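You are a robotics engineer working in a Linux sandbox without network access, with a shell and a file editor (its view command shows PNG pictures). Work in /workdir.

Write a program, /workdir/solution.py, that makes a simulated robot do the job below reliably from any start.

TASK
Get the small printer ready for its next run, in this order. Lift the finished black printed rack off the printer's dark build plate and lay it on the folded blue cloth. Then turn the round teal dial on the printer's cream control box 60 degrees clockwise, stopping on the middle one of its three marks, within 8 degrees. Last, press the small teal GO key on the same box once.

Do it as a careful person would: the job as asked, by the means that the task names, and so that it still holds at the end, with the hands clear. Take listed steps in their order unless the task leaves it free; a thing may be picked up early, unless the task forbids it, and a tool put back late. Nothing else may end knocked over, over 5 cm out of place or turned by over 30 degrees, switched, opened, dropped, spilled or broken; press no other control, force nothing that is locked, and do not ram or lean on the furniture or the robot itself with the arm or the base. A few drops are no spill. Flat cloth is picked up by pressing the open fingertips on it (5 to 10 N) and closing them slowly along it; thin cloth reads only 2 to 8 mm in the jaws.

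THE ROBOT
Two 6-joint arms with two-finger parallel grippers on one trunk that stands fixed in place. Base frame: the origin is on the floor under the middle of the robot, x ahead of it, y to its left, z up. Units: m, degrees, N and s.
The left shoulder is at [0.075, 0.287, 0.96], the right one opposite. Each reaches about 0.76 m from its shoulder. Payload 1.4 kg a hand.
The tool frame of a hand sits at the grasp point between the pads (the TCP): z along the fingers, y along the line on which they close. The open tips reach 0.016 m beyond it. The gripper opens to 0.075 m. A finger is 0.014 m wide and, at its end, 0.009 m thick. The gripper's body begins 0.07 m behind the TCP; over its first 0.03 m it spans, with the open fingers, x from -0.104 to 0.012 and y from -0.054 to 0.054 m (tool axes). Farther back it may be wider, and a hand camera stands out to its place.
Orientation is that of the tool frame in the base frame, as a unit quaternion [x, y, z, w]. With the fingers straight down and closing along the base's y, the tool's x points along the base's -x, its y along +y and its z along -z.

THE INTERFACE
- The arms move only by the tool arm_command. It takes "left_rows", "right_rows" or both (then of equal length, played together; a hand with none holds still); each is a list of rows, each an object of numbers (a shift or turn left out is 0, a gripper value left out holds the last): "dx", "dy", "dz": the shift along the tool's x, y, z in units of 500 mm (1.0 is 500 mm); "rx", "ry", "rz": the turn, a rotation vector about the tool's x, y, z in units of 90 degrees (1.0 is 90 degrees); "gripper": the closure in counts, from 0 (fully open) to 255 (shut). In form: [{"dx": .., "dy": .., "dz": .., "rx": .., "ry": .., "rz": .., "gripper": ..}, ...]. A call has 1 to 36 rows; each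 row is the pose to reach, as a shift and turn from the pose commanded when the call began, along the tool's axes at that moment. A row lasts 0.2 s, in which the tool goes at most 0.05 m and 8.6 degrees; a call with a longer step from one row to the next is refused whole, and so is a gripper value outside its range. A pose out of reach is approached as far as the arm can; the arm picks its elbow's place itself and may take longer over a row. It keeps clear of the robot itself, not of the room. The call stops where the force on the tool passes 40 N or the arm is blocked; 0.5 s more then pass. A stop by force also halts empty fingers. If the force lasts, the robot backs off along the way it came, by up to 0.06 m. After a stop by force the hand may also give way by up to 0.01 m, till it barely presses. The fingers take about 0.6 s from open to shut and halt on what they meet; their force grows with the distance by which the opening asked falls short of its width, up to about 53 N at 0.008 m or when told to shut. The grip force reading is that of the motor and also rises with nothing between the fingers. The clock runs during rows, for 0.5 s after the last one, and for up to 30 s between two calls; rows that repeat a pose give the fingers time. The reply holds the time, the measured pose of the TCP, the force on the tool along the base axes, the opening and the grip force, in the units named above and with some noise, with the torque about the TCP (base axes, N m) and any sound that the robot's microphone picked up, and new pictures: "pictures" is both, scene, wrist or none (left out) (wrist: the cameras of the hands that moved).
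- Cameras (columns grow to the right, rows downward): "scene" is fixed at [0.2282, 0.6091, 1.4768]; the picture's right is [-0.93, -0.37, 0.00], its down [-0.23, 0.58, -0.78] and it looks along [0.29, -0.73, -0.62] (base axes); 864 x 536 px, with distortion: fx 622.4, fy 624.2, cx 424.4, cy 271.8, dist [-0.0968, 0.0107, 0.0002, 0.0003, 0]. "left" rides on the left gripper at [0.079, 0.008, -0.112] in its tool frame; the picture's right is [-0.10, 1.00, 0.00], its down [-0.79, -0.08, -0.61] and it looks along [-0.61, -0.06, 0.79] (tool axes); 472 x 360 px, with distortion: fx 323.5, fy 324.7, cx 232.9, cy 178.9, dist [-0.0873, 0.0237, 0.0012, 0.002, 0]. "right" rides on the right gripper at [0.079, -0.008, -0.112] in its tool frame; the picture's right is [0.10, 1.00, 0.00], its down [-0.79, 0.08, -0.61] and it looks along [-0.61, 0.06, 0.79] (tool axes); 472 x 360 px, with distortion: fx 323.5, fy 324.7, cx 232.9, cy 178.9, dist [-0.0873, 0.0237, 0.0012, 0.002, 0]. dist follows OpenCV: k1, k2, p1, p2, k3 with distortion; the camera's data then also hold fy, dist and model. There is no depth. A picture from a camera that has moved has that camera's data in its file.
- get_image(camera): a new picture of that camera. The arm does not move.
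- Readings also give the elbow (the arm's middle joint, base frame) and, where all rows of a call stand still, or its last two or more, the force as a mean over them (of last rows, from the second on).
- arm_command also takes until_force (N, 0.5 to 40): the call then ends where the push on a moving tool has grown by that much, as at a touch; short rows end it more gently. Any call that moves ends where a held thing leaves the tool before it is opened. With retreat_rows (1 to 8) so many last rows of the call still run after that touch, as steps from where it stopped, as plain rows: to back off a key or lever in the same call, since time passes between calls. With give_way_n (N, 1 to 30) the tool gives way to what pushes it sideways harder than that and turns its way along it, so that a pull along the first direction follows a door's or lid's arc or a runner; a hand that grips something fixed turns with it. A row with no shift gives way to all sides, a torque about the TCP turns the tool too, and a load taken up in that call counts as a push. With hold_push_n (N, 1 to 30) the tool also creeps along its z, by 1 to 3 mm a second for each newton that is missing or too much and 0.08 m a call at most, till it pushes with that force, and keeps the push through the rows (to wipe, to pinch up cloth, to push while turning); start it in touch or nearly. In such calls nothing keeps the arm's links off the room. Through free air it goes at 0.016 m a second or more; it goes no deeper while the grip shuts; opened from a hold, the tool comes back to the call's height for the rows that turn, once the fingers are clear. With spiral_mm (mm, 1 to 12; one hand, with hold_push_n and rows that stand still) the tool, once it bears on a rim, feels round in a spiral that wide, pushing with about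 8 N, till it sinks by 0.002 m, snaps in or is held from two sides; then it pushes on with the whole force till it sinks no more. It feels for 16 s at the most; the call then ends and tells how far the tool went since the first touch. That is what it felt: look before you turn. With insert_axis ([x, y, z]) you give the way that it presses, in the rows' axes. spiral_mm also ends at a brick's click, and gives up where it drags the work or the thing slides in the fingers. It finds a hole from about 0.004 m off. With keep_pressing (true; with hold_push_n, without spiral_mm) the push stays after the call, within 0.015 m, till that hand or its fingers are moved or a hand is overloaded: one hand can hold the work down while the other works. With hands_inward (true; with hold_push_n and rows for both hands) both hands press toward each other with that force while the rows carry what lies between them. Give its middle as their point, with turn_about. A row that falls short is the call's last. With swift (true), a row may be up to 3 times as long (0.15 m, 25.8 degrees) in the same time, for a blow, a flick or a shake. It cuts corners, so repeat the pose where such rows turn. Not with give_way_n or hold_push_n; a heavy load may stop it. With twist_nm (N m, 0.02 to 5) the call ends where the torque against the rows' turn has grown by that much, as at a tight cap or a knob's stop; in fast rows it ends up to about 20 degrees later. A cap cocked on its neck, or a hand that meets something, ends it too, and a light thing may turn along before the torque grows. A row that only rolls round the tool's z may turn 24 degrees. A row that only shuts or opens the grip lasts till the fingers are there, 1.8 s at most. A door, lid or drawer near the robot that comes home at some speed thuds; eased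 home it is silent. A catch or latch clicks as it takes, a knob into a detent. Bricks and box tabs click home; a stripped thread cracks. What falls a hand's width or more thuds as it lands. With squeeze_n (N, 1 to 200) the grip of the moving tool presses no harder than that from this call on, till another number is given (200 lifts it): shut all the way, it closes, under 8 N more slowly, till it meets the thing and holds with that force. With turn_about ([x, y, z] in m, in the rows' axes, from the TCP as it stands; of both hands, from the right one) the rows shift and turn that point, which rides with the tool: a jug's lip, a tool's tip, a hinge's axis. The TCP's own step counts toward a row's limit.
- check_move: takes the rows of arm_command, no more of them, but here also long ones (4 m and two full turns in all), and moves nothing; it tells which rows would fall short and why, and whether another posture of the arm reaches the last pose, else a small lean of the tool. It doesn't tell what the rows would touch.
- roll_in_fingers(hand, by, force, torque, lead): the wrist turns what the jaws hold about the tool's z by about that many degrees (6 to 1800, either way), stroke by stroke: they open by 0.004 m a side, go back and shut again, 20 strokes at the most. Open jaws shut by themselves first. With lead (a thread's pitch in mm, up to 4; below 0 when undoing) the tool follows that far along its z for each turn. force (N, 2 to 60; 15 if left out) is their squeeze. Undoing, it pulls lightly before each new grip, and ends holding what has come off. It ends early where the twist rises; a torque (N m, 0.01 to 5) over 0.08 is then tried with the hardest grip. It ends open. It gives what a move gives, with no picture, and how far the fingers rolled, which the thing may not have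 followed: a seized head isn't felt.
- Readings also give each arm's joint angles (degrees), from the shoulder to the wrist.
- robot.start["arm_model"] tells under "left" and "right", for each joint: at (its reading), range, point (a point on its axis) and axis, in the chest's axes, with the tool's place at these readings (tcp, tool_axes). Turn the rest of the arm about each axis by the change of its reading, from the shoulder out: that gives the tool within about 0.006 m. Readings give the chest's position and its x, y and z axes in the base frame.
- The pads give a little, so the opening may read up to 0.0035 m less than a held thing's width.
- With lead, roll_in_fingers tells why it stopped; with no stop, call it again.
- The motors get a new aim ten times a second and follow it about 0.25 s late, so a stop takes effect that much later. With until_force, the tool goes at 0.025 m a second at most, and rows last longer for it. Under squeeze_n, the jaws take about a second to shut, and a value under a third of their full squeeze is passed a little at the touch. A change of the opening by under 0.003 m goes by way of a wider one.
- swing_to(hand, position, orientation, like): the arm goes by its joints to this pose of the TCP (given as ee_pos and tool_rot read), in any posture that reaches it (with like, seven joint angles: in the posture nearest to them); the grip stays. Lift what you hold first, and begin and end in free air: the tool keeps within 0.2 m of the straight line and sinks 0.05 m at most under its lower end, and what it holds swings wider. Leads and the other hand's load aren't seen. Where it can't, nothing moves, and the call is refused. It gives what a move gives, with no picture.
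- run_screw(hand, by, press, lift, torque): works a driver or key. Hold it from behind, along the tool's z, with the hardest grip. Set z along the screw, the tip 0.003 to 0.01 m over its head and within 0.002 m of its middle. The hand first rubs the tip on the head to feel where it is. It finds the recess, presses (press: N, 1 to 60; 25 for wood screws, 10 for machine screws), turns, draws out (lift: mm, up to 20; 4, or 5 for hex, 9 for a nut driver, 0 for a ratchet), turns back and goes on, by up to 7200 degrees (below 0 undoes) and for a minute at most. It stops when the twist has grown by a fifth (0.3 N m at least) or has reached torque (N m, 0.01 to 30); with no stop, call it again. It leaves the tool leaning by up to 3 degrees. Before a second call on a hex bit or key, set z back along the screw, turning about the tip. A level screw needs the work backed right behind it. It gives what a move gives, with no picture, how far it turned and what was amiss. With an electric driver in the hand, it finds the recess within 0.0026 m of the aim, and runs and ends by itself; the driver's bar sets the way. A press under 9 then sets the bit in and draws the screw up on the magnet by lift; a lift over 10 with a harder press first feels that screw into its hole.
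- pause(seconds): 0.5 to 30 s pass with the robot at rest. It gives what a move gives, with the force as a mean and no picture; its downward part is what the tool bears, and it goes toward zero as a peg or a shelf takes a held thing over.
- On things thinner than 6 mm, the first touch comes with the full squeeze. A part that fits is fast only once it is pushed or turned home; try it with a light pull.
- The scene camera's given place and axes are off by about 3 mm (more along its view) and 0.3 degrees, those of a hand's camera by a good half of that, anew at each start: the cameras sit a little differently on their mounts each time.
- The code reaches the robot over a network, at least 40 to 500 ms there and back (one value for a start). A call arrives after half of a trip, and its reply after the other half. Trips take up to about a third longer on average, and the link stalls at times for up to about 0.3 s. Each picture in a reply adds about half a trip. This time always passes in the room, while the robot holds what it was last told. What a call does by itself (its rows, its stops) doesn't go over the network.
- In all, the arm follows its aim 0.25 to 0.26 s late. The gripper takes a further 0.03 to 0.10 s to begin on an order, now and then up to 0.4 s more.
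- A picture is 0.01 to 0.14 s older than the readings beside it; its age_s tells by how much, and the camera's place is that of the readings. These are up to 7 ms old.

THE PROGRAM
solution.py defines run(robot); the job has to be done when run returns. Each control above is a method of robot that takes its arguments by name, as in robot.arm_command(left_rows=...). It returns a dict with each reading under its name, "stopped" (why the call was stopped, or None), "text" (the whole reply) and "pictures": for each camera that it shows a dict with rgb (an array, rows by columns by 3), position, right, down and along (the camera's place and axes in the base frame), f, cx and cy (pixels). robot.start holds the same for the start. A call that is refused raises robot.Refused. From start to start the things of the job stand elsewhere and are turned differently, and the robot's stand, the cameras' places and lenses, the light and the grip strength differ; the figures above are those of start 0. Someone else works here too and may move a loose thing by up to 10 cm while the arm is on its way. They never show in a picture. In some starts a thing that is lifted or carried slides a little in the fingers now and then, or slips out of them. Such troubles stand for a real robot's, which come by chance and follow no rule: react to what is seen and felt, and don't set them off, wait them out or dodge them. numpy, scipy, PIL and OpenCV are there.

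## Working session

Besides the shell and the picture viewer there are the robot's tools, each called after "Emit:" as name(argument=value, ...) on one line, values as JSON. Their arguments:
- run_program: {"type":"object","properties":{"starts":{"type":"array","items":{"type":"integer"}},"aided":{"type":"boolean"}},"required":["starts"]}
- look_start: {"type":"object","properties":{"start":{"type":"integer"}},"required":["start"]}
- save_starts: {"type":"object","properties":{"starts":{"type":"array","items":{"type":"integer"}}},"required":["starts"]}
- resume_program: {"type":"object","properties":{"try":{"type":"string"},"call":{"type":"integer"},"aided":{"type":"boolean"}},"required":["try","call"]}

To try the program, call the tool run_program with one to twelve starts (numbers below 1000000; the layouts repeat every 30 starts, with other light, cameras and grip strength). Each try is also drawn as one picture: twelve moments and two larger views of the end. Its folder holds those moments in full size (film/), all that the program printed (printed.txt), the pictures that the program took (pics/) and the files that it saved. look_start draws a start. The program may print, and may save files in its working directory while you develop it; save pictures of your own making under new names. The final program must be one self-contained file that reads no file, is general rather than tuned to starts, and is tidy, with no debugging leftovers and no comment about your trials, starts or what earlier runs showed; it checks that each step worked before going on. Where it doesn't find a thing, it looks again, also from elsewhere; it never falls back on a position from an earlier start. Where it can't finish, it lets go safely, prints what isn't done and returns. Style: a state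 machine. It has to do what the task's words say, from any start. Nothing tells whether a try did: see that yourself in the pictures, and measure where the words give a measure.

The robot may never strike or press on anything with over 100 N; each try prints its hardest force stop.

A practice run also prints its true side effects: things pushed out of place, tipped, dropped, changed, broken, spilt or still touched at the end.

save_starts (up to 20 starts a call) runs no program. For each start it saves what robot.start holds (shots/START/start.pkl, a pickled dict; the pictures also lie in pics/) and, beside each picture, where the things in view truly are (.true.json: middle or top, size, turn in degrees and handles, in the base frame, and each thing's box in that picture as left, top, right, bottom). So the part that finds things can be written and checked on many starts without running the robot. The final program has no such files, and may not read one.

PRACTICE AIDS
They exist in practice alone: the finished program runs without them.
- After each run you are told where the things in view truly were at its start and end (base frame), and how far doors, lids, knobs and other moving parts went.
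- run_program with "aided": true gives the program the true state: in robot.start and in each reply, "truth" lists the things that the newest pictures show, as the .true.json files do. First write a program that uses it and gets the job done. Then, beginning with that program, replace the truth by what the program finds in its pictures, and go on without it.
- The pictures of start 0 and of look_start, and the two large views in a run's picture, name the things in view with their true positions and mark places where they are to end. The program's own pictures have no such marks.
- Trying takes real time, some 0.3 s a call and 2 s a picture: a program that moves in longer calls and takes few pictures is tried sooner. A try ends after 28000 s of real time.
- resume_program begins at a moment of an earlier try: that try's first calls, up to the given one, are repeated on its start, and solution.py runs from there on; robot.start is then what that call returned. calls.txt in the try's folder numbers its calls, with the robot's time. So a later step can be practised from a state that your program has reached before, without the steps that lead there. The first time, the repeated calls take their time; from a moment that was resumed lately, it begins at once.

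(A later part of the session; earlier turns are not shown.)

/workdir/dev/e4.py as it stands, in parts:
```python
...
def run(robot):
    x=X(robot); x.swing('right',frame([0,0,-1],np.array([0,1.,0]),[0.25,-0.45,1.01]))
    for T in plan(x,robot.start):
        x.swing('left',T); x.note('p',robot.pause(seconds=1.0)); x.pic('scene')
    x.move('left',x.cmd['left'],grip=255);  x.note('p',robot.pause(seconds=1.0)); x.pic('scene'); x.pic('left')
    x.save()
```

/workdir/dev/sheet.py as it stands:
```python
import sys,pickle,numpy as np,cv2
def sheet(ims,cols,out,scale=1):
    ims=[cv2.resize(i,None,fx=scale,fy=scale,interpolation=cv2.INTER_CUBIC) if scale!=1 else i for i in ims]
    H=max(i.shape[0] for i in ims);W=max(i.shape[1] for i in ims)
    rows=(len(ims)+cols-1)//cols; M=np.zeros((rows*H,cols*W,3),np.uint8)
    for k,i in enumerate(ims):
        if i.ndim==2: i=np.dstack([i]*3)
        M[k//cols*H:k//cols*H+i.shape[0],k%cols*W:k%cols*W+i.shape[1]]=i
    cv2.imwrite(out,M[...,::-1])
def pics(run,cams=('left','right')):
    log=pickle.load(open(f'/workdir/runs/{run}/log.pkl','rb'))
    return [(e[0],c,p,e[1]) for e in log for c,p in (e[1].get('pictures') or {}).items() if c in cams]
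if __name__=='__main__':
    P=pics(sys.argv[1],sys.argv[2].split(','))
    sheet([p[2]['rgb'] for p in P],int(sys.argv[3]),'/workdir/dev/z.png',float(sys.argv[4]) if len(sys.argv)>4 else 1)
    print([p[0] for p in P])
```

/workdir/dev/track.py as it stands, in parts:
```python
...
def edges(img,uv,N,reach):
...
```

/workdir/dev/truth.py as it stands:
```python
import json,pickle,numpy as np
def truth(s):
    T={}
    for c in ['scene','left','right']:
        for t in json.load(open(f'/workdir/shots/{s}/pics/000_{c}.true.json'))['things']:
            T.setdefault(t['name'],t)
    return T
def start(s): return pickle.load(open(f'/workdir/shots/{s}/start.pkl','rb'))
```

View /workdir/dev/z.png

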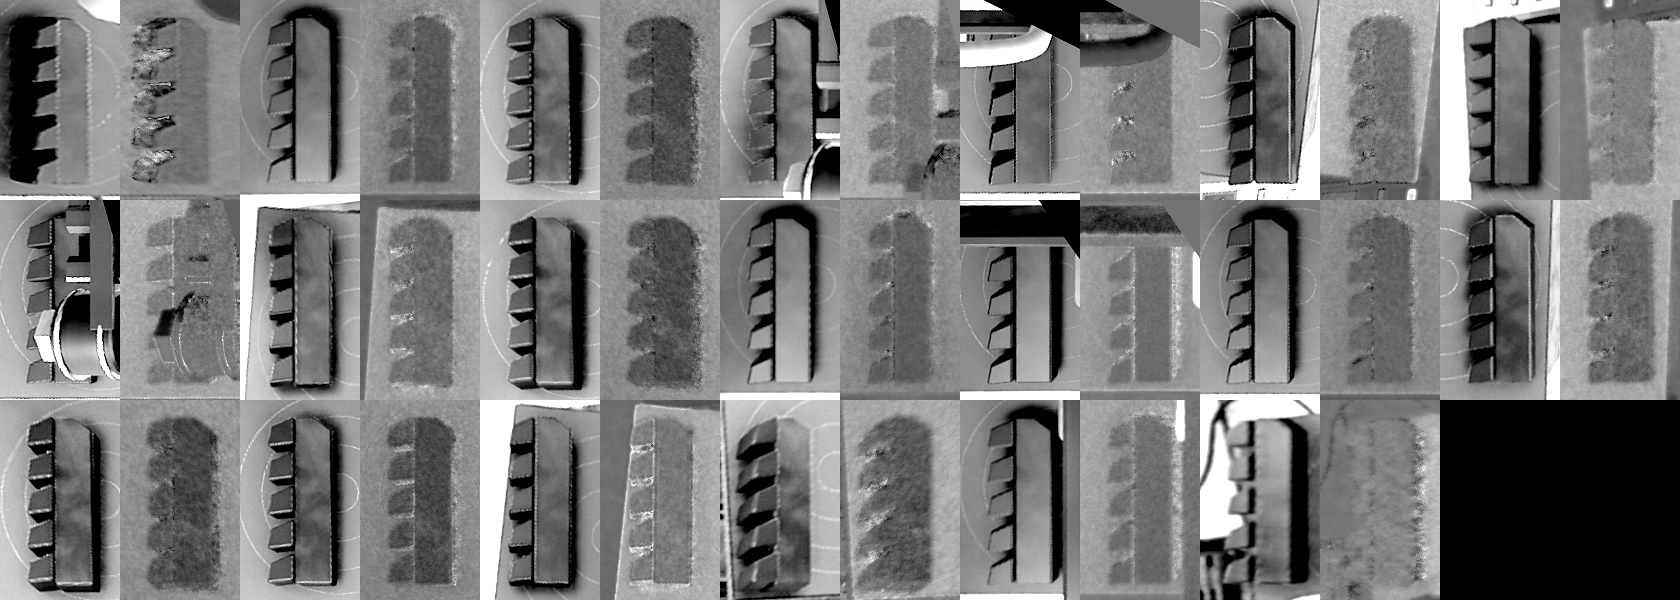

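```bash
mkdir -p /workdir/dev/src; cd /workdir/dev/src; cat > 10_head.py <<'E'
"""Get the small printer ready for its next run.

The job is a state machine (see Job): find the printer, lay the rack on the cloth, turn the
dial to its middle mark, press GO once, and take the hands away.

The arms' readings are off by degrees, so every picture of the control panel also serves to
calibrate the camera and the arm that took it (see Survey). All planning is done in the printer's
frame: origin on the floor under the dial, x into the desk, y to the left, z up.
Lengths are in metres and angles in radians unless a name says otherwise.
"""
import cv2
import numpy as np
from scipy.ndimage import map_coordinates
from scipy.optimize import least_squares, minimize
from scipy.spatial.transform import Rotation

DEG = np.pi / 180
X, Y, Z = np.eye(3)
HANDS = ("left", "right")


class Trouble(Exception):
    """A step did not work out as planned."""


# ---------------------------------------------------------------- poses and shapes

def unit(v):
    return v / np.linalg.norm(v, axis=-1, keepdims=True)


def pose(axes=np.eye(3), origin=(0, 0, 0)):
    """4 x 4 pose; like most helpers here it also takes stacks of values."""
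    axes, origin = np.asarray(axes, float), np.asarray(origin, float)
    T = np.zeros(np.broadcast_shapes(axes.shape[:-2], origin.shape[:-1]) + (4, 4))
    T[..., :3, :3], T[..., :3, 3], T[..., 3, 3] = axes, origin, 1
    return T


def shift(v):
    return pose(origin=v)


def turn(rotvec):
    rotvec = np.asarray(rotvec, float)
    axes = Rotation.from_rotvec(rotvec.reshape(-1, 3)).as_matrix()
    return pose(axes.reshape(rotvec.shape[:-1] + (3, 3)))


def yawed(angle):
    return turn(np.multiply.outer(angle, Z))


def inv(T):
    back = np.swapaxes(T[..., :3, :3], -1, -2)
    return pose(back, -np.einsum("...ij,...j->...i", back, T[..., :3, 3]))


def apply(T, points):
    return np.asarray(points, float) @ np.swapaxes(T[..., :3, :3], -1, -2) + (
        T[:3, 3] if T.ndim == 2 else T[..., None, :3, 3])


def from_vector(v):
    """Pose from six numbers: a rotation vector and a shift."""
    return shift(v[..., 3:6]) @ turn(v[..., :3])


def to_vector(T):
    rotvec = Rotation.from_matrix(T[..., :3, :3].reshape(-1, 3, 3)).as_rotvec()
    return np.concatenate([rotvec.reshape(T.shape[:-2] + (3,)), T[..., :3, 3]], -1)


def between(A, B, share):
    """Poses on the straight way from A to B."""
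    return A @ from_vector(np.multiply.outer(share, to_vector(inv(A) @ B)))


def yaw_of(T):
    return np.arctan2(T[..., 1, 0], T[..., 0, 0])


def wrap(angle, period=2 * np.pi):
    return (angle + period / 2) % period - period / 2


def grid(*axes):
    """All combinations of the given values, one flat array for each."""
    return [a.ravel() for a in np.meshgrid(*axes, indexing="ij")]


def rectangle(x0, x1, y0, y1):
    return np.array([(x0, y0), (x1, y0), (x1, y1), (x0, y1)])


def circle(radius, count=24):
    angles = np.arange(count) * 2 * np.pi / count
    return radius * np.c_[np.cos(angles), np.sin(angles)]


def level(polygon, z):
    return np.c_[polygon, np.full(len(polygon), z)]


def prism(polygon, z0, z1):
    return np.vstack([level(polygon, z0), level(polygon, z1)])


E
cat > 20_models.py <<'E'
# ---------------------------------------------------------------- the things of the job

DESK_Z, PLATE_Z, CLOTH_Z = 0.760, 0.850, 0.774
DESK_EDGE_X = -0.112
PLATE = (-0.029, 0.211, -0.347, -0.093)

# The control panel slopes by 20 degrees. Its own frame lies at the foot of the dial.
PANEL = shift((0, 0, 0.799)) @ turn(-20 * DEG * Y)
DIAL_RADIUS, DIAL_TOP = 0.0164, 0.010
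DIAL_MIDDLE_MARK = 0.0                  # pointer angle about the panel's z; it starts at +60 degrees
GO_KEY = np.array([-0.012, -0.048, 0.0012])
PANEL_PARTS = [apply(PANEL, part) for part in (
    level(rectangle(0.04415, 0.07977, -0.05875, 0.03487), -0.0009),     # display
    prism(circle(DIAL_RADIUS), 0.0001, DIAL_TOP),                       # dial
    prism(rectangle(-0.0165, -0.0075, -0.055, -0.041), -0.001, 0.0012),  # GO key
    prism(rectangle(0.0155, 0.0245, -0.0585, -0.0415), -0.001, 0.0012))]  # TYPE key
PANEL_POINTS = np.vstack([PANEL_PARTS[0], PANEL_PARTS[1][24::6], PANEL_PARTS[2][4:], PANEL_PARTS[3][4:]])

# The rack is a slab with five teeth. Its frame: x along it, y toward the teeth, z from its underside.
RACK_LENGTH, RACK_WIDTH, RACK_HEIGHT = 0.168, 0.063, 0.020
RACK_SLAB = np.array([(-0.083, -0.0315), (0.070, -0.0315), (0.084, -0.013), (0.084, 0.006), (-0.083, 0.006)])
RACK_TOOTH = np.array([(-0.081, 0.006), (-0.054, 0.006), (-0.064, 0.0285), (-0.083, 0.0315)])
RACK_FACES = [level(RACK_SLAB, 0.0155)] + [level(RACK_TOOTH + (0.034 * k, 0), 0.019) for k in range(5)]
RACK_BOX = prism(rectangle(-0.084, 0.084, -0.0315, 0.0315), 0, RACK_HEIGHT)

CLOTH_SIDE = 0.164

# What the arms keep clear of: (frame, low corner, high corner).
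FURNITURE = [
    (pose(), (DESK_EDGE_X, -1.5, 0.62), (0.8, 1.5, DESK_Z)),            # desk
    (PANEL, (-0.034, -0.068, -0.06), (0.089, 0.044, 0.001)),            # control box
    (PANEL, (-0.017, -0.017, 0.0), (0.017, 0.017, DIAL_TOP)),           # dial
    (pose(), (PLATE[0], PLATE[2], 0.7), (0.45, PLATE[3], PLATE_Z)),     # bed and build plate
    (pose(), (-0.055, -0.33, 0.7), (0.0, -0.11, 0.826)),                # front of the bed's frame
    (pose(), (0.19, -0.42, 0.7), (0.40, 0.05, 1.25)),                   # gantry
    (pose(), (0.155, -0.15, 0.92), (0.23, -0.08, 1.05)),                # print head
    (pose(), (0.13, -0.13, 1.05), (0.25, 0.13, 1.35)),                  # arch of the feed tube
    (pose(), (0.16, 0.06, 0.7), (0.30, 0.14, 1.1)),                     # its way down to the spool
    (pose(), (0.15, 0.12, 0.7), (0.8, 1.5, 0.87)),                      # spool and loose things
    (pose(), (0.0, 0.50, 0.7), (0.8, 1.5, 0.80)),                       # tools farther along the desk
    (pose(), (-0.11, -0.50, 0.7), (0.8, -0.37, 0.80)),                  # cords beside the printer
    (pose(), (0.05, -1.5, 0.7), (0.8, -0.48, 1.6)),                     # the neighbouring printer
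]
# The robot's cross-beam and mast, in the base frame.
TRUNK = [((-0.10, -0.43, 0.0), (0.175, 0.43, 0.86)), ((-0.05, -0.04, 0.8), (0.03, 0.04, 2.0))]


def box_gaps(points, boxes):
    """Distance from each point to the nearest box."""
    nearest = np.inf
    for frame, low, high in boxes:
        local = (points - frame[:3, 3]) @ frame[:3, :3]
        outside = np.maximum(np.subtract(low, local), np.subtract(local, high))
        gap = np.linalg.norm(np.maximum(outside, 0), axis=-1) + np.minimum(outside.max(-1), 0)
        nearest = np.minimum(nearest, gap)
    return nearest


E
cat > 30_kin.py <<'E'
# ---------------------------------------------------------------- the arm

# Joint values: azimuth, shoulder, elbow bend (0 is straight), wrist pitch, wrist swing, roll.
# An arm's root frame lies on its first axis at the height of the shoulder.
SHOULDER_OUT, UPPER_ARM, FOREARM, WRIST, FOREARM_KINK = 0.02, 0.264, 0.2522, 0.074, 13.76 * DEG
HUB_TO_TCP = np.array([0.044, 0, 0.1663])
JOINT_LOW = np.array([-140, -80, 14, -85, -84, -114]) * DEG
JOINT_HIGH = np.array([140, 112, 155, 85, 84, 114]) * DEG
FULL_OPENING, TIP_REACH, TIP_HALF_WIDTH = 0.075, 0.016, 0.007
FINGERTIP_BALLS = 4


def _fingers(opening):
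    """Outline of each finger (tool frame) at its tip, its waist and its root."""
    half = opening / 2
    cuts = ((TIP_REACH, -0.007, 0.007, 0.0, 0.006), (-0.020, -0.042, 0.009, -0.001, 0.016),
            (-0.050, -0.104, 0.012, -0.003, 0.035), (-0.066, -0.104, 0.012, -0.003, 0.035))
    return [[level(rectangle(x0, x1, side * (half + y0), side * (half + y1)), z) for z, x0, x1, y0, y1 in cuts]
            for side in (-1, 1)]


def _hand_balls(opening):
    """Balls (x, y, z, radius) in the tool frame that stand for the hand; fingertips first."""
    half = opening / 2
    balls = [(x, s * (half + 0.004), 0.011, 0.005) for x in (-0.003, 0.003) for s in (-1, 1)]
    for s in (-1, 1):
        balls += [(0.004, s * (half + 0.008), -0.022, 0.006), (-0.036, s * (half + 0.008), -0.022, 0.006)]
        balls += [(x, s * (half + 0.025), -0.056, 0.011) for x in (0.002, -0.048, -0.096)]
        balls += [(x, s * 0.022, -0.072, 0.014) for x in (-0.002, -0.048, -0.092)]
    balls += [(-0.044, 0, z, 0.031) for z in (-0.105, -0.14, -0.175)] + [(-0.08, 0, -0.098, 0.02)]
    balls += [(0.088, 0, -0.118, 0.02), (0.055, 0, -0.121, 0.009), (0.025, 0, -0.121, 0.009)]
    return np.array(balls)


def _chain(q):
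    """Tool pose and the balls (centres, radii) of the links, in the root frame."""
    azimuth, shoulder, bend, pitch, swing, roll = (q[..., i, None] for i in range(6))
    out, across = np.cos(azimuth) * X + np.sin(azimuth) * Y, np.cos(azimuth) * Y - np.sin(azimuth) * X

    def heading(angle):
        return np.sin(angle) * out + np.cos(angle) * Z

    start = SHOULDER_OUT * out
    elbow = start + UPPER_ARM * heading(shoulder)
    wrist = elbow + FOREARM * heading(shoulder + bend)
    slope = shoulder + bend + FOREARM_KINK + pitch
    hub, inward = wrist + WRIST * heading(slope), heading(slope + np.pi / 2)
    z = np.cos(swing) * heading(slope) + np.sin(swing) * across
    x = np.cos(roll) * inward + np.sin(roll) * np.cross(z, inward)
    tool = pose(np.stack([x, np.cross(z, x), z], -1), hub + HUB_TO_TCP[0] * x + HUB_TO_TCP[2] * z)
    knee = elbow + 0.06 * heading(shoulder + bend + FOREARM_KINK - np.pi / 2)
    centres = [start + (elbow - start) * t for t in (0.35, 0.7, 1)]
    centres += [knee + (wrist - knee) * t for t in (0, 0.25, 0.5, 0.75, 1)] + [hub - 0.07 * inward]
    return tool, np.stack(centres, -2), np.array([0.045, 0.045, 0.055, 0.05, 0.04, 0.04, 0.04, 0.045, 0.045])


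def forward(q):
    return _chain(q)[0]


def inverse(T):
    """Joint values for a tool pose in the root frame; out of reach, the bend comes out as 0."""
    x, z = T[..., :3, 0], T[..., :3, 2]
    hub = T[..., :3, 3] - T[..., :3, :3] @ HUB_TO_TCP
    azimuth = np.arctan2(hub[..., 1], hub[..., 0])
    out = np.cos(azimuth)[..., None] * X + np.sin(azimuth)[..., None] * Y
    slope = np.arctan2((z * out).sum(-1), z[..., 2]) % (2 * np.pi)
    swing = np.arcsin(np.clip((z * np.cross(Z, out)).sum(-1), -1, 1))
    far = (hub * out).sum(-1) - SHOULDER_OUT - WRIST * np.sin(slope)
    high = hub[..., 2] - WRIST * np.cos(slope)
    bend = np.arccos(np.clip((far ** 2 + high ** 2 - UPPER_ARM ** 2 - FOREARM ** 2) / (2 * UPPER_ARM * FOREARM), -1, 1))
    shoulder = np.arctan2(far, high) - np.arctan2(FOREARM * np.sin(bend), UPPER_ARM + FOREARM * np.cos(bend))
    inward = np.cos(slope)[..., None] * out - np.sin(slope)[..., None] * Z
    roll = np.arctan2((np.cross(inward, x) * z).sum(-1), (inward * x).sum(-1))
    return np.stack([azimuth, shoulder, bend, slope - shoulder - bend - FOREARM_KINK, swing, roll], -1)


def joint_room(q):
    """How far the joints are from their nearest limit; negative beyond it."""
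    return np.minimum(q - JOINT_LOW, JOINT_HIGH - q).min(-1)


def arm_balls(root, q, opening):
    """Centres and radii of the balls that stand for an arm; fingertips first."""
    tool, centres, radii = _chain(q)
    hand = _hand_balls(opening)
    centres = np.concatenate([apply(tool, hand[:, :3]), centres], -2)
    return apply(root, centres), np.r_[hand[:, 3], radii]


def hand_solids(opening):
    """Convex pieces (tool frame) of the hand that its own camera sees."""
    pieces = [np.vstack(cuts[i:i + 2]) for cuts in _fingers(opening) for i in range(3)]
    return pieces + [prism(rectangle(-0.104, 0.012, -0.075, 0.075), -0.075, -0.060)]


E
cat > 40_vision.py <<'E'
# ---------------------------------------------------------------- pictures

class View:
    """A picture together with its camera's pose in the printer's frame."""

    def __init__(self, picture, place):
        self.place = place
        self.rgb = np.asarray(picture["rgb"], np.float32)
        self.focal = np.array([picture["f"], picture.get("fy", picture["f"])])
        self.centre = np.array([picture["cx"], picture["cy"]])
        self.dist = np.asarray(picture.get("dist", np.zeros(5)), float)
        self.free = np.ones(self.rgb.shape[:2], np.float32)     # 0 where the robot hides the room
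        self.free[:3], self.free[-3:], self.free[:, :3], self.free[:, -3:] = 0, 0, 0, 0

    def pixels(self, local):
        """Pixels of points given in the camera's frame."""
        flat = local[..., :2] / np.maximum(local[..., 2:], 1e-3)
        x, y = np.clip(flat[..., 0], -3, 3), np.clip(flat[..., 1], -3, 3)
        k1, k2, p1, p2, k3 = self.dist
        r2 = np.minimum(x * x + y * y, 1.5)
        gain = 1 + r2 * (k1 + r2 * (k2 + r2 * k3))
        bent = np.stack([x * gain + 2 * p1 * x * y + p2 * (r2 + 2 * x * x),
                         y * gain + p1 * (r2 + 2 * y * y) + 2 * p2 * x * y], -1)
        return bent * self.focal + self.centre

    def project(self, points, place=None):
        return self.pixels(apply(inv(self.place if place is None else place), points))

    def ray(self, pixel):
        matrix = np.array([[self.focal[0], 0, self.centre[0]], [0, self.focal[1], self.centre[1]], [0, 0, 1]])
        flat = cv2.undistortPoints(np.array([[pixel]], float), matrix, self.dist).ravel()
        return self.place[:3, :3] @ unit(np.r_[flat, 1])

    def hide_solid(self, local, rim=3):
        """Mask a convex solid given in the camera's frame."""
        hull = cv2.convexHull(np.int32(self.pixels(local)))
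        cv2.fillConvexPoly(self.free, hull, 0)
        cv2.polylines(self.free, [hull], True, 0, 2 * rim)

    def hide_balls(self, centres, radii):
        for local, radius in zip(apply(inv(self.place), centres), radii):
            if local[2] > radius:
                self.hide_solid(local + level(circle(radius, 12), 0))

    def sample(self, image, pixels):
        where = [pixels[..., 1], pixels[..., 0]]
        if image.ndim == 2:
            return map_coordinates(image, where, order=1)
        return np.stack([map_coordinates(image[..., c], where, order=1) for c in range(image.shape[2])], -1)

    def plan(self, bounds, z, step):
        """The level z seen from above (rows along x, columns along y), and where it is in sight."""
        xs, ys = np.arange(bounds[0], bounds[1], step), np.arange(bounds[2], bounds[3], step)
        pixels = self.project(level(np.transpose(grid(xs, ys)), z)).reshape(len(xs), len(ys), 2).astype(np.float32)
        return [cv2.remap(image, pixels, None, cv2.INTER_LINEAR) for image in (self.rgb, self.free)]


def tealness(rgb):
    red, green, blue = np.moveaxis(rgb + 5, -1, 0)
    return ((green - red) / (green + red) > 0.14) & (abs(green - blue) / (green + blue) < 0.13) & (green > 35)


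def blueness(rgb):
    red, green, blue = np.moveaxis(rgb + 5, -1, 0)
    return (blue > 1.45 * red) & (blue > 1.28 * green) & (blue > 35)


# ---------------------------------------------------------------- the control panel

def _panel_probes():
    """Spots on the panel that should look cream, dark and teal."""
    cream = [(x, y) for x in (-0.025, 0.040) for y in (-0.056, -0.04, -0.02, 0.0, 0.02, 0.036)]
    cream += [(0.004, -0.048), (-0.008, -0.029), (-0.008, 0.029), (0.004, -0.03), (0.031, -0.05)]
    dark = [(x, y) for x in (0.050, 0.074) for y in (-0.052, -0.032, -0.012, 0.008, 0.028)]
    teal = np.vstack([level(circle(0.009, 6), DIAL_TOP), [GO_KEY + 0.0045 * Y * s for s in (-1, 1)]])
    return [apply(PANEL, spots) for spots in (level(np.array(cream), -0.001), level(np.array(dark), -0.001), teal)]


PANEL_PROBES = _panel_probes()
DIAL_MIDDLE = apply(PANEL, (0, 0, 0.7 * DIAL_TOP))


def panel_likeness(view, places):
    """How much the picture looks like the panel (0 to 1) from each of these camera poses."""
    cream, dark, teal = (view.sample(view.rgb, view.project(spots, places)) for spots in PANEL_PROBES)
    seen = [view.sample(view.free, view.project(spots, places)) for spots in PANEL_PROBES]
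    white = np.maximum(np.median(cream[..., 0], -1, keepdims=True), 60)
    fits = [(cream[..., 0] > 0.72 * white) & (cream[..., 2] < 1.2 * cream[..., 0]),
            dark[..., 0] < 0.68 * white, tealness(teal)]
    return np.prod([((fit * s).sum(-1) + 0.5) / (s.sum(-1) + 1 + 0.2 * (1 - s).sum(-1))
                    for fit, s in zip(fits, seen)], 0) ** 0.5


def teal_spots(view):
    """Rays toward teal blobs, with the distance at which each would be as large as the dial."""
    mask = (tealness(cv2.blur(view.rgb, (2, 2))) & (view.free > 0)).astype(np.uint8)
    _, _, stats, centres = cv2.connectedComponentsWithStats(cv2.morphologyEx(mask, cv2.MORPH_CLOSE, np.ones((5, 5))))
    return [(view.ray(centre - 0.5), view.focal[0] * DIAL_RADIUS / np.sqrt(area / np.pi))
            for centre, area in zip(centres[1:], stats[1:, cv2.CC_STAT_AREA]) if area >= 30]


def search_panel(view):
    """Camera poses from which the picture may show the panel, the likeliest first.

    Only the height and the slope of view.place are relied on, and those loosely.
    """
    found = []
    for ray, size_distance in teal_spots(view):
        distance = (DIAL_MIDDLE[2] - view.place[2, 3]) / min(ray[2], -0.05)
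        if 0.5 < size_distance / distance < 2.2:
            scale, yaw = grid(np.array([0.88, 0.94, 1, 1.06, 1.13]), np.arange(0, 360, 4) * DEG)
            places = shift(DIAL_MIDDLE) @ yawed(yaw) @ pose(view.place[:3, :3], -np.outer(scale * distance, ray))
            likeness = panel_likeness(view, places) - 0.3 * abs(scale - 1)
            found.append((likeness.max(), places[likeness >= likeness.max() - 1e-6]))
    return [places[len(places) // 2] for score, places in sorted(found, key=lambda f: -f[0])[:3] if score > 0.5]


def aim_at_panel(view):
    """Camera poses near view.place that are turned so as to put the dial on a teal blob."""
    wanted = DIAL_MIDDLE - view.place[:3, 3]
    places = []
    for ray, size_distance in teal_spots(view):
        axis = np.cross(ray, unit(wanted))
        if np.linalg.norm(axis) < 14 * DEG and 0.6 < size_distance / np.linalg.norm(wanted) < 2:
            rolls = turn(np.outer(np.arange(-8, 9, 2) * DEG, unit(wanted)))
            options = shift(view.place[:3, 3]) @ rolls @ turn(axis) @ pose(view.place[:3, :3])
            likeness = panel_likeness(view, options)
            best = options[likeness >= likeness.max() - 1e-6]
            places.append((likeness.max(), best[len(best) // 2]))
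    return [place for score, place in sorted(places, key=lambda p: -p[0])[:2] if score > 0.4]


def _outline(view, place, solid):
    """Points on the outline of a convex solid as the camera sees it, with outward normals."""
    corners = view.project(solid, place)
    hull = cv2.convexHull(corners.astype(np.float32), returnPoints=False).ravel()
    trim = 1.5 if len(solid) <= 8 else 0
    points, normals = [], []
    for i, j in zip(hull, np.roll(hull, -1)):
        side = corners[j] - corners[i]
        length = np.hypot(*side)
        if length > 2 * trim + 1:
            normal = np.array([side[1], -side[0]]) / length
            count = int(np.clip((length - 2 * trim) / 3, 1, 30))
            for t in (trim + (np.arange(count) + 0.5) / count * (length - 2 * trim)) / length:
                points.append(solid[i] + t * (solid[j] - solid[i]))
                normals.append(normal * np.sign(normal @ (corners[i] - corners[hull].mean(0))))
    return np.reshape(points, (-1, 3)), np.reshape(normals, (-1, 2))


def _panel_edges(view, place, reach):
    """Outline points of the panel's parts and the dark-to-cream edges found next to them."""
    points, normals = map(np.vstack, zip(*(_outline(view, place, part) for part in PANEL_PARTS)))
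    pixels = view.project(points, place)
    steps = np.arange(-reach - 2, reach + 2.1, 0.5)
    line = pixels[:, None] + normals[:, None] * steps[:, None]
    aside = normals[:, None, ::-1] * (-1, 1)
    profile = sum(view.sample(view.rgb[..., 0], line + k * aside) for k in (-1, 0, 1)) / 3
    rise, rows = profile[:, 4:] - profile[:, :-4], np.arange(len(points))
    peak = rise[:, 2:-2].argmax(1) + 2
    weights = np.maximum(np.stack([rise[rows, peak + k] for k in range(-2, 3)], 1) - rise[rows, peak, None] / 2, 0)
    offsets = steps[peak + 2] + weights @ np.arange(-1, 1.1, 0.5) / (weights.sum(1) + 1e-9)
    found = pixels + normals * offsets[:, None]
    good = (rise[rows, peak] > 0.13 * profile.max(1) + 5) & (view.sample(view.free, found) > 0.99)
    return points[good], normals[good], found[good], len(points)


def fit_panel(view, place):
    """Refine a camera pose on the panel's edges.

    Returns the pose and the information matrix of its error (a small motion in the printer's
    frame about the dial), or None where the picture does not bear the fit out.
    """
    centred, size = shift(DIAL_MIDDLE), view.focal[0] / np.linalg.norm(place[:3, 3] - DIAL_MIDDLE)
    hold = np.array([1 / 0.06] * 3 + [1 / 0.01] * 3 + [3])
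    for reach in np.maximum(np.array([0.007, 0.005, 0.003, 0.0015, 0.001]) * size, 2):
        points, normals, found, wanted = _panel_edges(view, place, reach)
        if len(points) < 25:
            return None

        def misses(v):
            moved = centred @ from_vector(v) @ inv(centred) @ place
            return np.r_[((view.project(points, moved) - found) * normals).sum(1) + v[6], v * hold]

        fit = least_squares(misses, np.zeros(7), loss="cauchy", f_scale=reach / 6, x_scale=1 / hold, max_nfev=25)
        place = centred @ from_vector(fit.x) @ inv(centred) @ place
    close = abs(fit.fun[:-7]) < 0.6
    if close.sum() < max(25, 0.4 * wanted) or close.mean() < 0.7 or panel_likeness(view, place) < 0.6:
        return None
    slopes = np.vstack([fit.jac[:-7][close] / 0.25, np.diag(hold)])
    return place, np.linalg.inv(np.linalg.inv(slopes.T @ slopes)[:6, :6])


def pointer_angle(view):
    """Angle of the dial's white pointer about the panel's z, or None where it is not seen."""
    angles = np.arange(-180, 180) * DEG
    radius, angle = grid(np.linspace(0.007, 0.0135, 10), angles)
    pixels = view.project(apply(PANEL, level(np.c_[radius * np.cos(angle), radius * np.sin(angle)], DIAL_TOP)))
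    red = view.sample(view.rgb[..., 0], pixels).reshape(10, -1)
    free = view.sample(view.free, pixels).reshape(10, -1).min(0) > 0.99
    if free.mean() < 0.4:
        return None
    base = np.median(red[:, free])
    glow = np.where(free, red.mean(0) - base, 0)
    near = (glow.argmax() + np.arange(-14, 15)) % len(angles)
    if glow.max() < 0.5 * base or not free[near].all():
        return None
    weights = np.maximum(glow[near] - glow.max() / 2, 0)
    return float(np.angle(weights @ np.exp(1j * angles[near])))


E
cat > 50_survey.py <<'E'
# ---------------------------------------------------------------- calibration

def picture_pose(picture):
    axes = np.transpose([picture["right"], picture["down"], picture["along"]])
    return pose(Rotation.from_matrix(axes).as_matrix(), picture["position"])


def tool_pose(reply, hand):
    return pose(Rotation.from_quat(reply[hand + "_tool_rot"]).as_matrix(), reply[hand + "_ee_pos"])


class Survey:
    """Where the printer stands and how the cameras and arms differ from their readings.

    One least-squares fit explains all pictures of the panel. Its unknowns: the printer's pose, the
    scene camera's mount and, for each arm, joint offsets, its root's mount and its camera's mount.
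    """
    PRINTER, SCENE = slice(0, 6), slice(6, 12)
    ARM = {"left": 12, "right": 30}
    ARM_SPREAD = np.r_[np.array([1, 1, 1.5, 2.5, 2, 2.5]) * DEG, np.array([0.6, 0.6, 0.05]) * DEG, [0.007] * 3,
                       [0.2 * DEG] * 3, [0.0015] * 3]
    SPREAD = np.r_[1e-4, 1e-4, 1, 0.3, 0.3, 0.01, [0.3 * DEG] * 3, 0.003, 0.003, 0.005, ARM_SPREAD, ARM_SPREAD]
    UNEXPLAINED = np.diag(np.r_[[0.12 * DEG] * 3, [0.0005] * 3] ** 2)

    def __init__(self, start):
        chest = pose(np.transpose(start["chest axes"]), start["chest position"])
        self.read_root, self.read_mount = {}, {}
        for hand in HANDS:
            axis, shoulder = start["arm_model"][hand]["point"][:2]
            self.read_root[hand] = shift(apply(chest, (axis[0], axis[1], shoulder[2])))
            self.read_mount[hand] = inv(tool_pose(start, hand)) @ picture_pose(start["pictures"][hand])
        self.rough = pose()             # the printer in the base frame, before the fit
        self.values = np.zeros(len(self.SPREAD))
        self.sightings = []

    def base(self, values=None):
        """The base frame, seen from the printer's."""
        return inv(self.rough @ from_vector((self.values if values is None else values)[..., self.PRINTER]))

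    def arm(self, hand, values=None):
        """An arm's root in the printer's frame, its joint offsets and its camera in the tool frame."""
        own = (self.values if values is None else values)[..., self.ARM[hand]:self.ARM[hand] + 18]
        root = self.base(values) @ self.read_root[hand] @ from_vector(own[..., 6:12])
        return root, own[..., :6], self.read_mount[hand] @ from_vector(own[..., 12:])

    def tool(self, hand, reading, values=None):
        """True tool pose in the printer's frame, from the pose that the motors read."""
        root, offsets, _ = self.arm(hand, values)
        local = inv(self.read_root[hand]) @ reading
        q = inverse(local)
        return root @ forward(q + offsets) @ inv(forward(q)) @ local

    def camera(self, name, reading, values=None):
        """True camera pose in the printer's frame, from the pose given with its picture."""
        if name == "scene":
            mount = from_vector((self.values if values is None else values)[..., self.SCENE])
            return self.base(values) @ reading @ mount
        return self.tool(name, reading @ inv(self.read_mount[name]), values) @ self.arm(name, values)[2]

    def add(self, name, reading, place, information):
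        """Take in one sighting of the panel and fit everything anew."""
        if not self.sightings:
            whole = reading @ inv(place)
            dial = apply(whole, DIAL_MIDDLE)
            self.rough = shift((dial[0], dial[1], 0)) @ yawed(yaw_of(whole))
        weight = np.linalg.cholesky(np.linalg.inv(np.linalg.inv(information) + self.UNEXPLAINED))
        self.sightings.append((name, reading, place, weight))
        nudges = np.vstack([np.zeros(len(self.SPREAD)), np.diag(self.SPREAD) * 1e-4])
        for _ in range(4):
            rows = [(self.values + nudges) / self.SPREAD]
            for sighting in self.sightings:
                miss = self._miss(self.values + nudges, *sighting)
                rows.append(miss / np.sqrt(1 + miss[0] @ miss[0] / 30))
            rows = np.hstack(rows)
            self.values = self.values - np.linalg.lstsq((rows[1:] - rows[0]).T / 1e-4, rows[0], rcond=None)[0] * self.SPREAD

    def _miss(self, values, name, reading, place, weight):
        centred = shift(DIAL_MIDDLE)
        return to_vector(inv(centred) @ self.camera(name, reading, values) @ inv(place) @ centred) @ weight

    def count(self, name):
        return sum(sighting[0] == name for sighting in self.sightings)


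E
cd /workdir; cat > dev/t1.py <<'E'
import sys,glob,time; sys.path.insert(0,'dev')
exec(''.join(open(f).read() for f in sorted(glob.glob('dev/src/[1-5]*.py'))))
from truth import *
from sheet import *
np.set_printoptions(precision=1,suppress=True,linewidth=200)
def pframe(s):
    d=truth(s)['small printer dial']; yaw=np.round(np.degrees(np.arctan2(d['axis'][1],d['axis'][0])))
    return shift([*d['pivot'][:2],0])@yawed(yaw*DEG)
if __name__=='__main__':
  for s in range(40):
    st=start(s); sv=Survey(st); out=f'{s}'; t=time.time()
    for name in ('scene','left','right'):
        p=st['pictures'][name]; v=View(p,picture_pose(p))
        if name!='scene':
            for so in hand_solids(0.075): v.hide_solid(apply(inv(sv.read_mount[name]),so))
        res=None; c=search_panel(v)
        for pl in c:
            res=fit_panel(v,pl)
            if res: break
        if res:
            sv.add(name,picture_pose(p),*res); e=to_vector(sv.base()@pframe(s)); out+=f' {name} {e[2]/DEG:.1f} {e[3:]*1000}'
        else: out+=f' {name} -({len(c)})'
    print(out,round(time.time()-t,1))
E
python3 dev/t1.py
```

```text
0 scene -0.2 [-6.8  3.3  4.8] left -(1) right -(0) 0.6
1 scene 0.1 [-5.4 -4.1  3.8] left -(0) right -(0) 0.3
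2 scene -0.1 [-2.5 -3.3 -0.3] left -(0) right -(1) 0.7
3 scene -0.2 [2.  3.7 2.3] left -(0) right -(0) 0.3
4 scene -0.3 [-4.6  8.2 -4.2] left -(0) right -(1) 0.7
5 scene 0.2 [-2.   0.3  1.1] left -(0) right -(0) 0.3
6 scene 0.1 [-2.1 -0.7  2.8] left -(0) right -(0) 0.3
7 scene 0.2 [-4.6  1.2  1.6] left -(1) right -(1) 0.9
8 scene -0.1 [-1.2 -2.2  4.5] left -(0) right -(0) 0.3
9 scene -0.3 [ 1.1  2.3 -0.2] left -0.2 [ 0.4  4.7 -1.1] right -(0) 0.5
10 scene -0.2 [7.5 1.3 3.3] left -0.1 [3.3 2.7 2.1] right -0.0 [3.1 1.7 2.8] 0.5
11 scene -0.0 [-0.5  2.4  0.1] left -(1) right -(0) 0.4
12 scene -0.0 [ 5.1 -0.8  4. ] left -(0) right -(1) 0.4
13 scene 0.0 [-2.2  3.  -2.6] left -(0) right -(0) 0.2
14 scene 0.0 [-3.8  3.9 -1.4] left -(1) right -(0) 0.6
15 scene -0.3 [-1.8 -4.2  0.7] left -(1) right -(0) 0.6
16 scene -0.1 [-1.3 -4.6  5.2] left -(1) right -(0) 0.2
17 scene -0.1 [ 1.1 -2.9  0.8] left -(1) right -(0) 0.4
18 scene 0.1 [ 1.8 -1.9 -3. ] left -(0) right -(1) 0.4
19 scene 0.3 [ 6.5  0.6 -1.1] left -(1) right -(0) 0.5
20 scene 0.1 [ 7.  -3.3  0.4] left -(1) right -(0) 0.3
21 scene 0.0 [4.5 7.6 0. ] left -(0) right -(0) 0.2
22 scene 0.1 [-3.5 -1.9 -1. ] left -(1) right -(0) 0.2
23 scene -0.1 [-1.4 -4.8  4.6] left -0.1 [-1.7 -3.7  3.8] right -(0) 0.4
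24 scene 0.2 [-2.4  3.8  3.7] left 0.2 [-1.4  1.7  3.2] right -(0) 0.5
25 scene 0.2 [-11.4  -8.6   1.9] left -(0) right -(0) 0.2
26 scene 0.1 [-2.6 -0.6 -1.8] left -(0) right -(0) 0.2
27 scene 0.1 [-7.1 -2.5 -1. ] left -(0) right -(0) 0.2
28 scene 0.0 [-1.8 -0.5  1.8] left 0.1 [ 0.2 -0.6  2.7] right -(0) 0.4
29 scene -0.1 [-0.6  0.4 -4.6] left -0.2 [ 2.5  0.4 -4.4] right -(0) 0.4
30 scene -0.1 [-4.5 -0.9 -0.9] left -0.2 [-3.8  1.6 -1.5] right -(1) 0.8
31 scene -0.1 [4.7 5.5 0.3] left -(1) right -(0) 0.3
32 scene 0.3 [-0.1 -8.6  7.2] left -(0) right -(1) 0.4
33 scene 0.0 [-1.6  0.7  4.8] left -0.1 [0.9 0.3 4.8] right -(0) 0.4
34 scene 0.1 [ 3.9  4.  -1.8] left -(1) right -(1) 0.6
35 scene 0.2 [-1.7 -1.6  2.5] left -(1) right -(0) 0.5
36 scene 0.2 [-0.5  2.8 -3.2] left -(0) right -(0) 0.2
37 scene 0.1 [-0.9  2.4 -1.1] left -(0) right -(1) 0.6
38 scene -0.2 [ 2.1 -0.3  4.5] left -(0) right -(1) 0.4
39 scene -(3) left -(1) right -(1) 0.7
```

```bash
cd /workdir; ls; ls dev dev/src; cat dev/src/10_head.py dev/src/20_models.py
```

```text
dev
pics
runs
shots
solution.py
start0
dev:
cal1.pkl
cal1.py
cal2.pkl
cal2.py
cal3.py
cal4.py
cal5.py
cal6.pkl
cal6.py
col1.py
e1.py
e2.py
e3.py
e4.py
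ex_base.py
geo1.py
geo2.py
k1.py
k2.py
kin.py
mk.sh
ov.py
ov0.png
ov12.png
ov18.png
ov2.py
ov24.png
ov30.png
ov36.png
ov6.png
scams.pkl
sheet.py
src
t1.py
track.py
truth.py
vis0.py
z.png

dev/src:
10_head.py
20_models.py
30_kin.py
40_vision.py
50_survey.py
"""Get the small printer ready for its next run.

The job is a state machine (see Job): find the printer, lay the rack on the cloth, turn the
dial to its middle mark, press GO once, and take the hands away.

The arms' readings are off by degrees, so every picture of the control panel also serves to
calibrate the camera and the arm that took it (see Survey). All planning is done in the printer's
frame: origin on the floor under the dial, x into the desk, y to the left, z up.
Lengths are in metres and angles in radians unless a name says otherwise.
"""
import cv2
import numpy as np
from scipy.ndimage import map_coordinates
from scipy.optimize import least_squares, minimize
from scipy.spatial.transform import Rotation

DEG = np.pi / 180
X, Y, Z = np.eye(3)
HANDS = ("left", "right")


class Trouble(Exception):
    """A step did not work out as planned."""


# ---------------------------------------------------------------- poses and shapes

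def unit(v):
    return v / np.linalg.norm(v, axis=-1, keepdims=True)


def pose(axes=np.eye(3), origin=(0, 0, 0)):
    """4 x 4 pose; like most helpers here it also takes stacks of values."""
    axes, origin = np.asarray(axes, float), np.asarray(origin, float)
    T = np.zeros(np.broadcast_shapes(axes.shape[:-2], origin.shape[:-1]) + (4, 4))
    T[..., :3, :3], T[..., :3, 3], T[..., 3, 3] = axes, origin, 1
    return T


def shift(v):
    return pose(origin=v)


def turn(rotvec):
    rotvec = np.asarray(rotvec, float)
    axes = Rotation.from_rotvec(rotvec.reshape(-1, 3)).as_matrix()
    return pose(axes.reshape(rotvec.shape[:-1] + (3, 3)))


def yawed(angle):
    return turn(np.multiply.outer(angle, Z))


def inv(T):
    back = np.swapaxes(T[..., :3, :3], -1, -2)
    return pose(back, -np.einsum("...ij,...j->...i", back, T[..., :3, 3]))


def apply(T, points):
    return np.asarray(points, float) @ np.swapaxes(T[..., :3, :3], -1, -2) + (
        T[:3, 3] if T.ndim == 2 else T[..., None, :3, 3])


def from_vector(v):
    """Pose from six numbers: a rotation vector and a shift."""
    return shift(v[..., 3:6]) @ turn(v[..., :3])


def to_vector(T):
    rotvec = Rotation.from_matrix(T[..., :3, :3].reshape(-1, 3, 3)).as_rotvec()
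    return np.concatenate([rotvec.reshape(T.shape[:-2] + (3,)), T[..., :3, 3]], -1)


def between(A, B, share):
    """Poses on the straight way from A to B."""
    return A @ from_vector(np.multiply.outer(share, to_vector(inv(A) @ B)))


def yaw_of(T):
    return np.arctan2(T[..., 1, 0], T[..., 0, 0])


def wrap(angle, period=2 * np.pi):
    return (angle + period / 2) % period - period / 2


def grid(*axes):
    """All combinations of the given values, one flat array for each."""
    return [a.ravel() for a in np.meshgrid(*axes, indexing="ij")]


def rectangle(x0, x1, y0, y1):
    return np.array([(x0, y0), (x1, y0), (x1, y1), (x0, y1)])


def circle(radius, count=24):
    angles = np.arange(count) * 2 * np.pi / count
    return radius * np.c_[np.cos(angles), np.sin(angles)]


def level(polygon, z):
    return np.c_[polygon, np.full(len(polygon), z)]


def prism(polygon, z0, z1):
    return np.vstack([level(polygon, z0), level(polygon, z1)])


# ---------------------------------------------------------------- the things of the job

DESK_Z, PLATE_Z, CLOTH_Z = 0.760, 0.850, 0.774
DESK_EDGE_X = -0.112
PLATE = (-0.029, 0.211, -0.347, -0.093)

# The control panel slopes by 20 degrees. Its own frame lies at the foot of the dial.
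PANEL = shift((0, 0, 0.799)) @ turn(-20 * DEG * Y)
DIAL_RADIUS, DIAL_TOP = 0.0164, 0.010
DIAL_MIDDLE_MARK = 0.0                  # pointer angle about the panel's z; it starts at +60 degrees
GO_KEY = np.array([-0.012, -0.048, 0.0012])
PANEL_PARTS = [apply(PANEL, part) for part in (
    level(rectangle(0.04415, 0.07977, -0.05875, 0.03487), -0.0009),     # display
    prism(circle(DIAL_RADIUS), 0.0001, DIAL_TOP),                       # dial
    prism(rectangle(-0.0165, -0.0075, -0.055, -0.041), -0.001, 0.0012),  # GO key
    prism(rectangle(0.0155, 0.0245, -0.0585, -0.0415), -0.001, 0.0012))]  # TYPE key
PANEL_POINTS = np.vstack([PANEL_PARTS[0], PANEL_PARTS[1][24::6], PANEL_PARTS[2][4:], PANEL_PARTS[3][4:]])

# The rack is a slab with five teeth. Its frame: x along it, y toward the teeth, z from its underside.
RACK_LENGTH, RACK_WIDTH, RACK_HEIGHT = 0.168, 0.063, 0.020
RACK_SLAB = np.array([(-0.083, -0.0315), (0.070, -0.0315), (0.084, -0.013), (0.084, 0.006), (-0.083, 0.006)])
RACK_TOOTH = np.array([(-0.081, 0.006), (-0.054, 0.006), (-0.064, 0.0285), (-0.083, 0.0315)])
RACK_FACES = [level(RACK_SLAB, 0.0155)] + [level(RACK_TOOTH + (0.034 * k, 0), 0.019) for k in range(5)]
RACK_BOX = prism(rectangle(-0.084, 0.084, -0.0315, 0.0315), 0, RACK_HEIGHT)

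CLOTH_SIDE = 0.164

# What the arms keep clear of: (frame, low corner, high corner).
FURNITURE = [
    (pose(), (DESK_EDGE_X, -1.5, 0.62), (0.8, 1.5, DESK_Z)),            # desk
    (PANEL, (-0.034, -0.068, -0.06), (0.089, 0.044, 0.001)),            # control box
    (PANEL, (-0.017, -0.017, 0.0), (0.017, 0.017, DIAL_TOP)),           # dial
    (pose(), (PLATE[0], PLATE[2], 0.7), (0.45, PLATE[3], PLATE_Z)),     # bed and build plate
    (pose(), (-0.055, -0.33, 0.7), (0.0, -0.11, 0.826)),                # front of the bed's frame
    (pose(), (0.19, -0.42, 0.7), (0.40, 0.05, 1.25)),                   # gantry
    (pose(), (0.155, -0.15, 0.92), (0.23, -0.08, 1.05)),                # print head
    (pose(), (0.13, -0.13, 1.05), (0.25, 0.13, 1.35)),                  # arch of the feed tube
    (pose(), (0.16, 0.06, 0.7), (0.30, 0.14, 1.1)),                     # its way down to the spool
    (pose(), (0.15, 0.12, 0.7), (0.8, 1.5, 0.87)),                      # spool and loose things
    (pose(), (0.0, 0.50, 0.7), (0.8, 1.5, 0.80)),                       # tools farther along the desk
    (pose(), (-0.11, -0.50, 0.7), (0.8, -0.37, 0.80)),                  # cords beside the printer
    (pose(), (0.05, -1.5, 0.7), (0.8, -0.48, 1.6)),                     # the neighbouring printer
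]
# The robot's cross-beam and mast, in the base frame.
TRUNK = [((-0.10, -0.43, 0.0), (0.175, 0.43, 0.86)), ((-0.05, -0.04, 0.8), (0.03, 0.04, 2.0))]


def box_gaps(points, boxes):
    """Distance from each point to the nearest box."""
    nearest = np.inf
    for frame, low, high in boxes:
        local = (points - frame[:3, 3]) @ frame[:3, :3]
        outside = np.maximum(np.subtract(low, local), np.subtract(local, high))
        gap = np.linalg.norm(np.maximum(outside, 0), axis=-1) + np.minimum(outside.max(-1), 0)
        nearest = np.minimum(nearest, gap)
    return nearest
```

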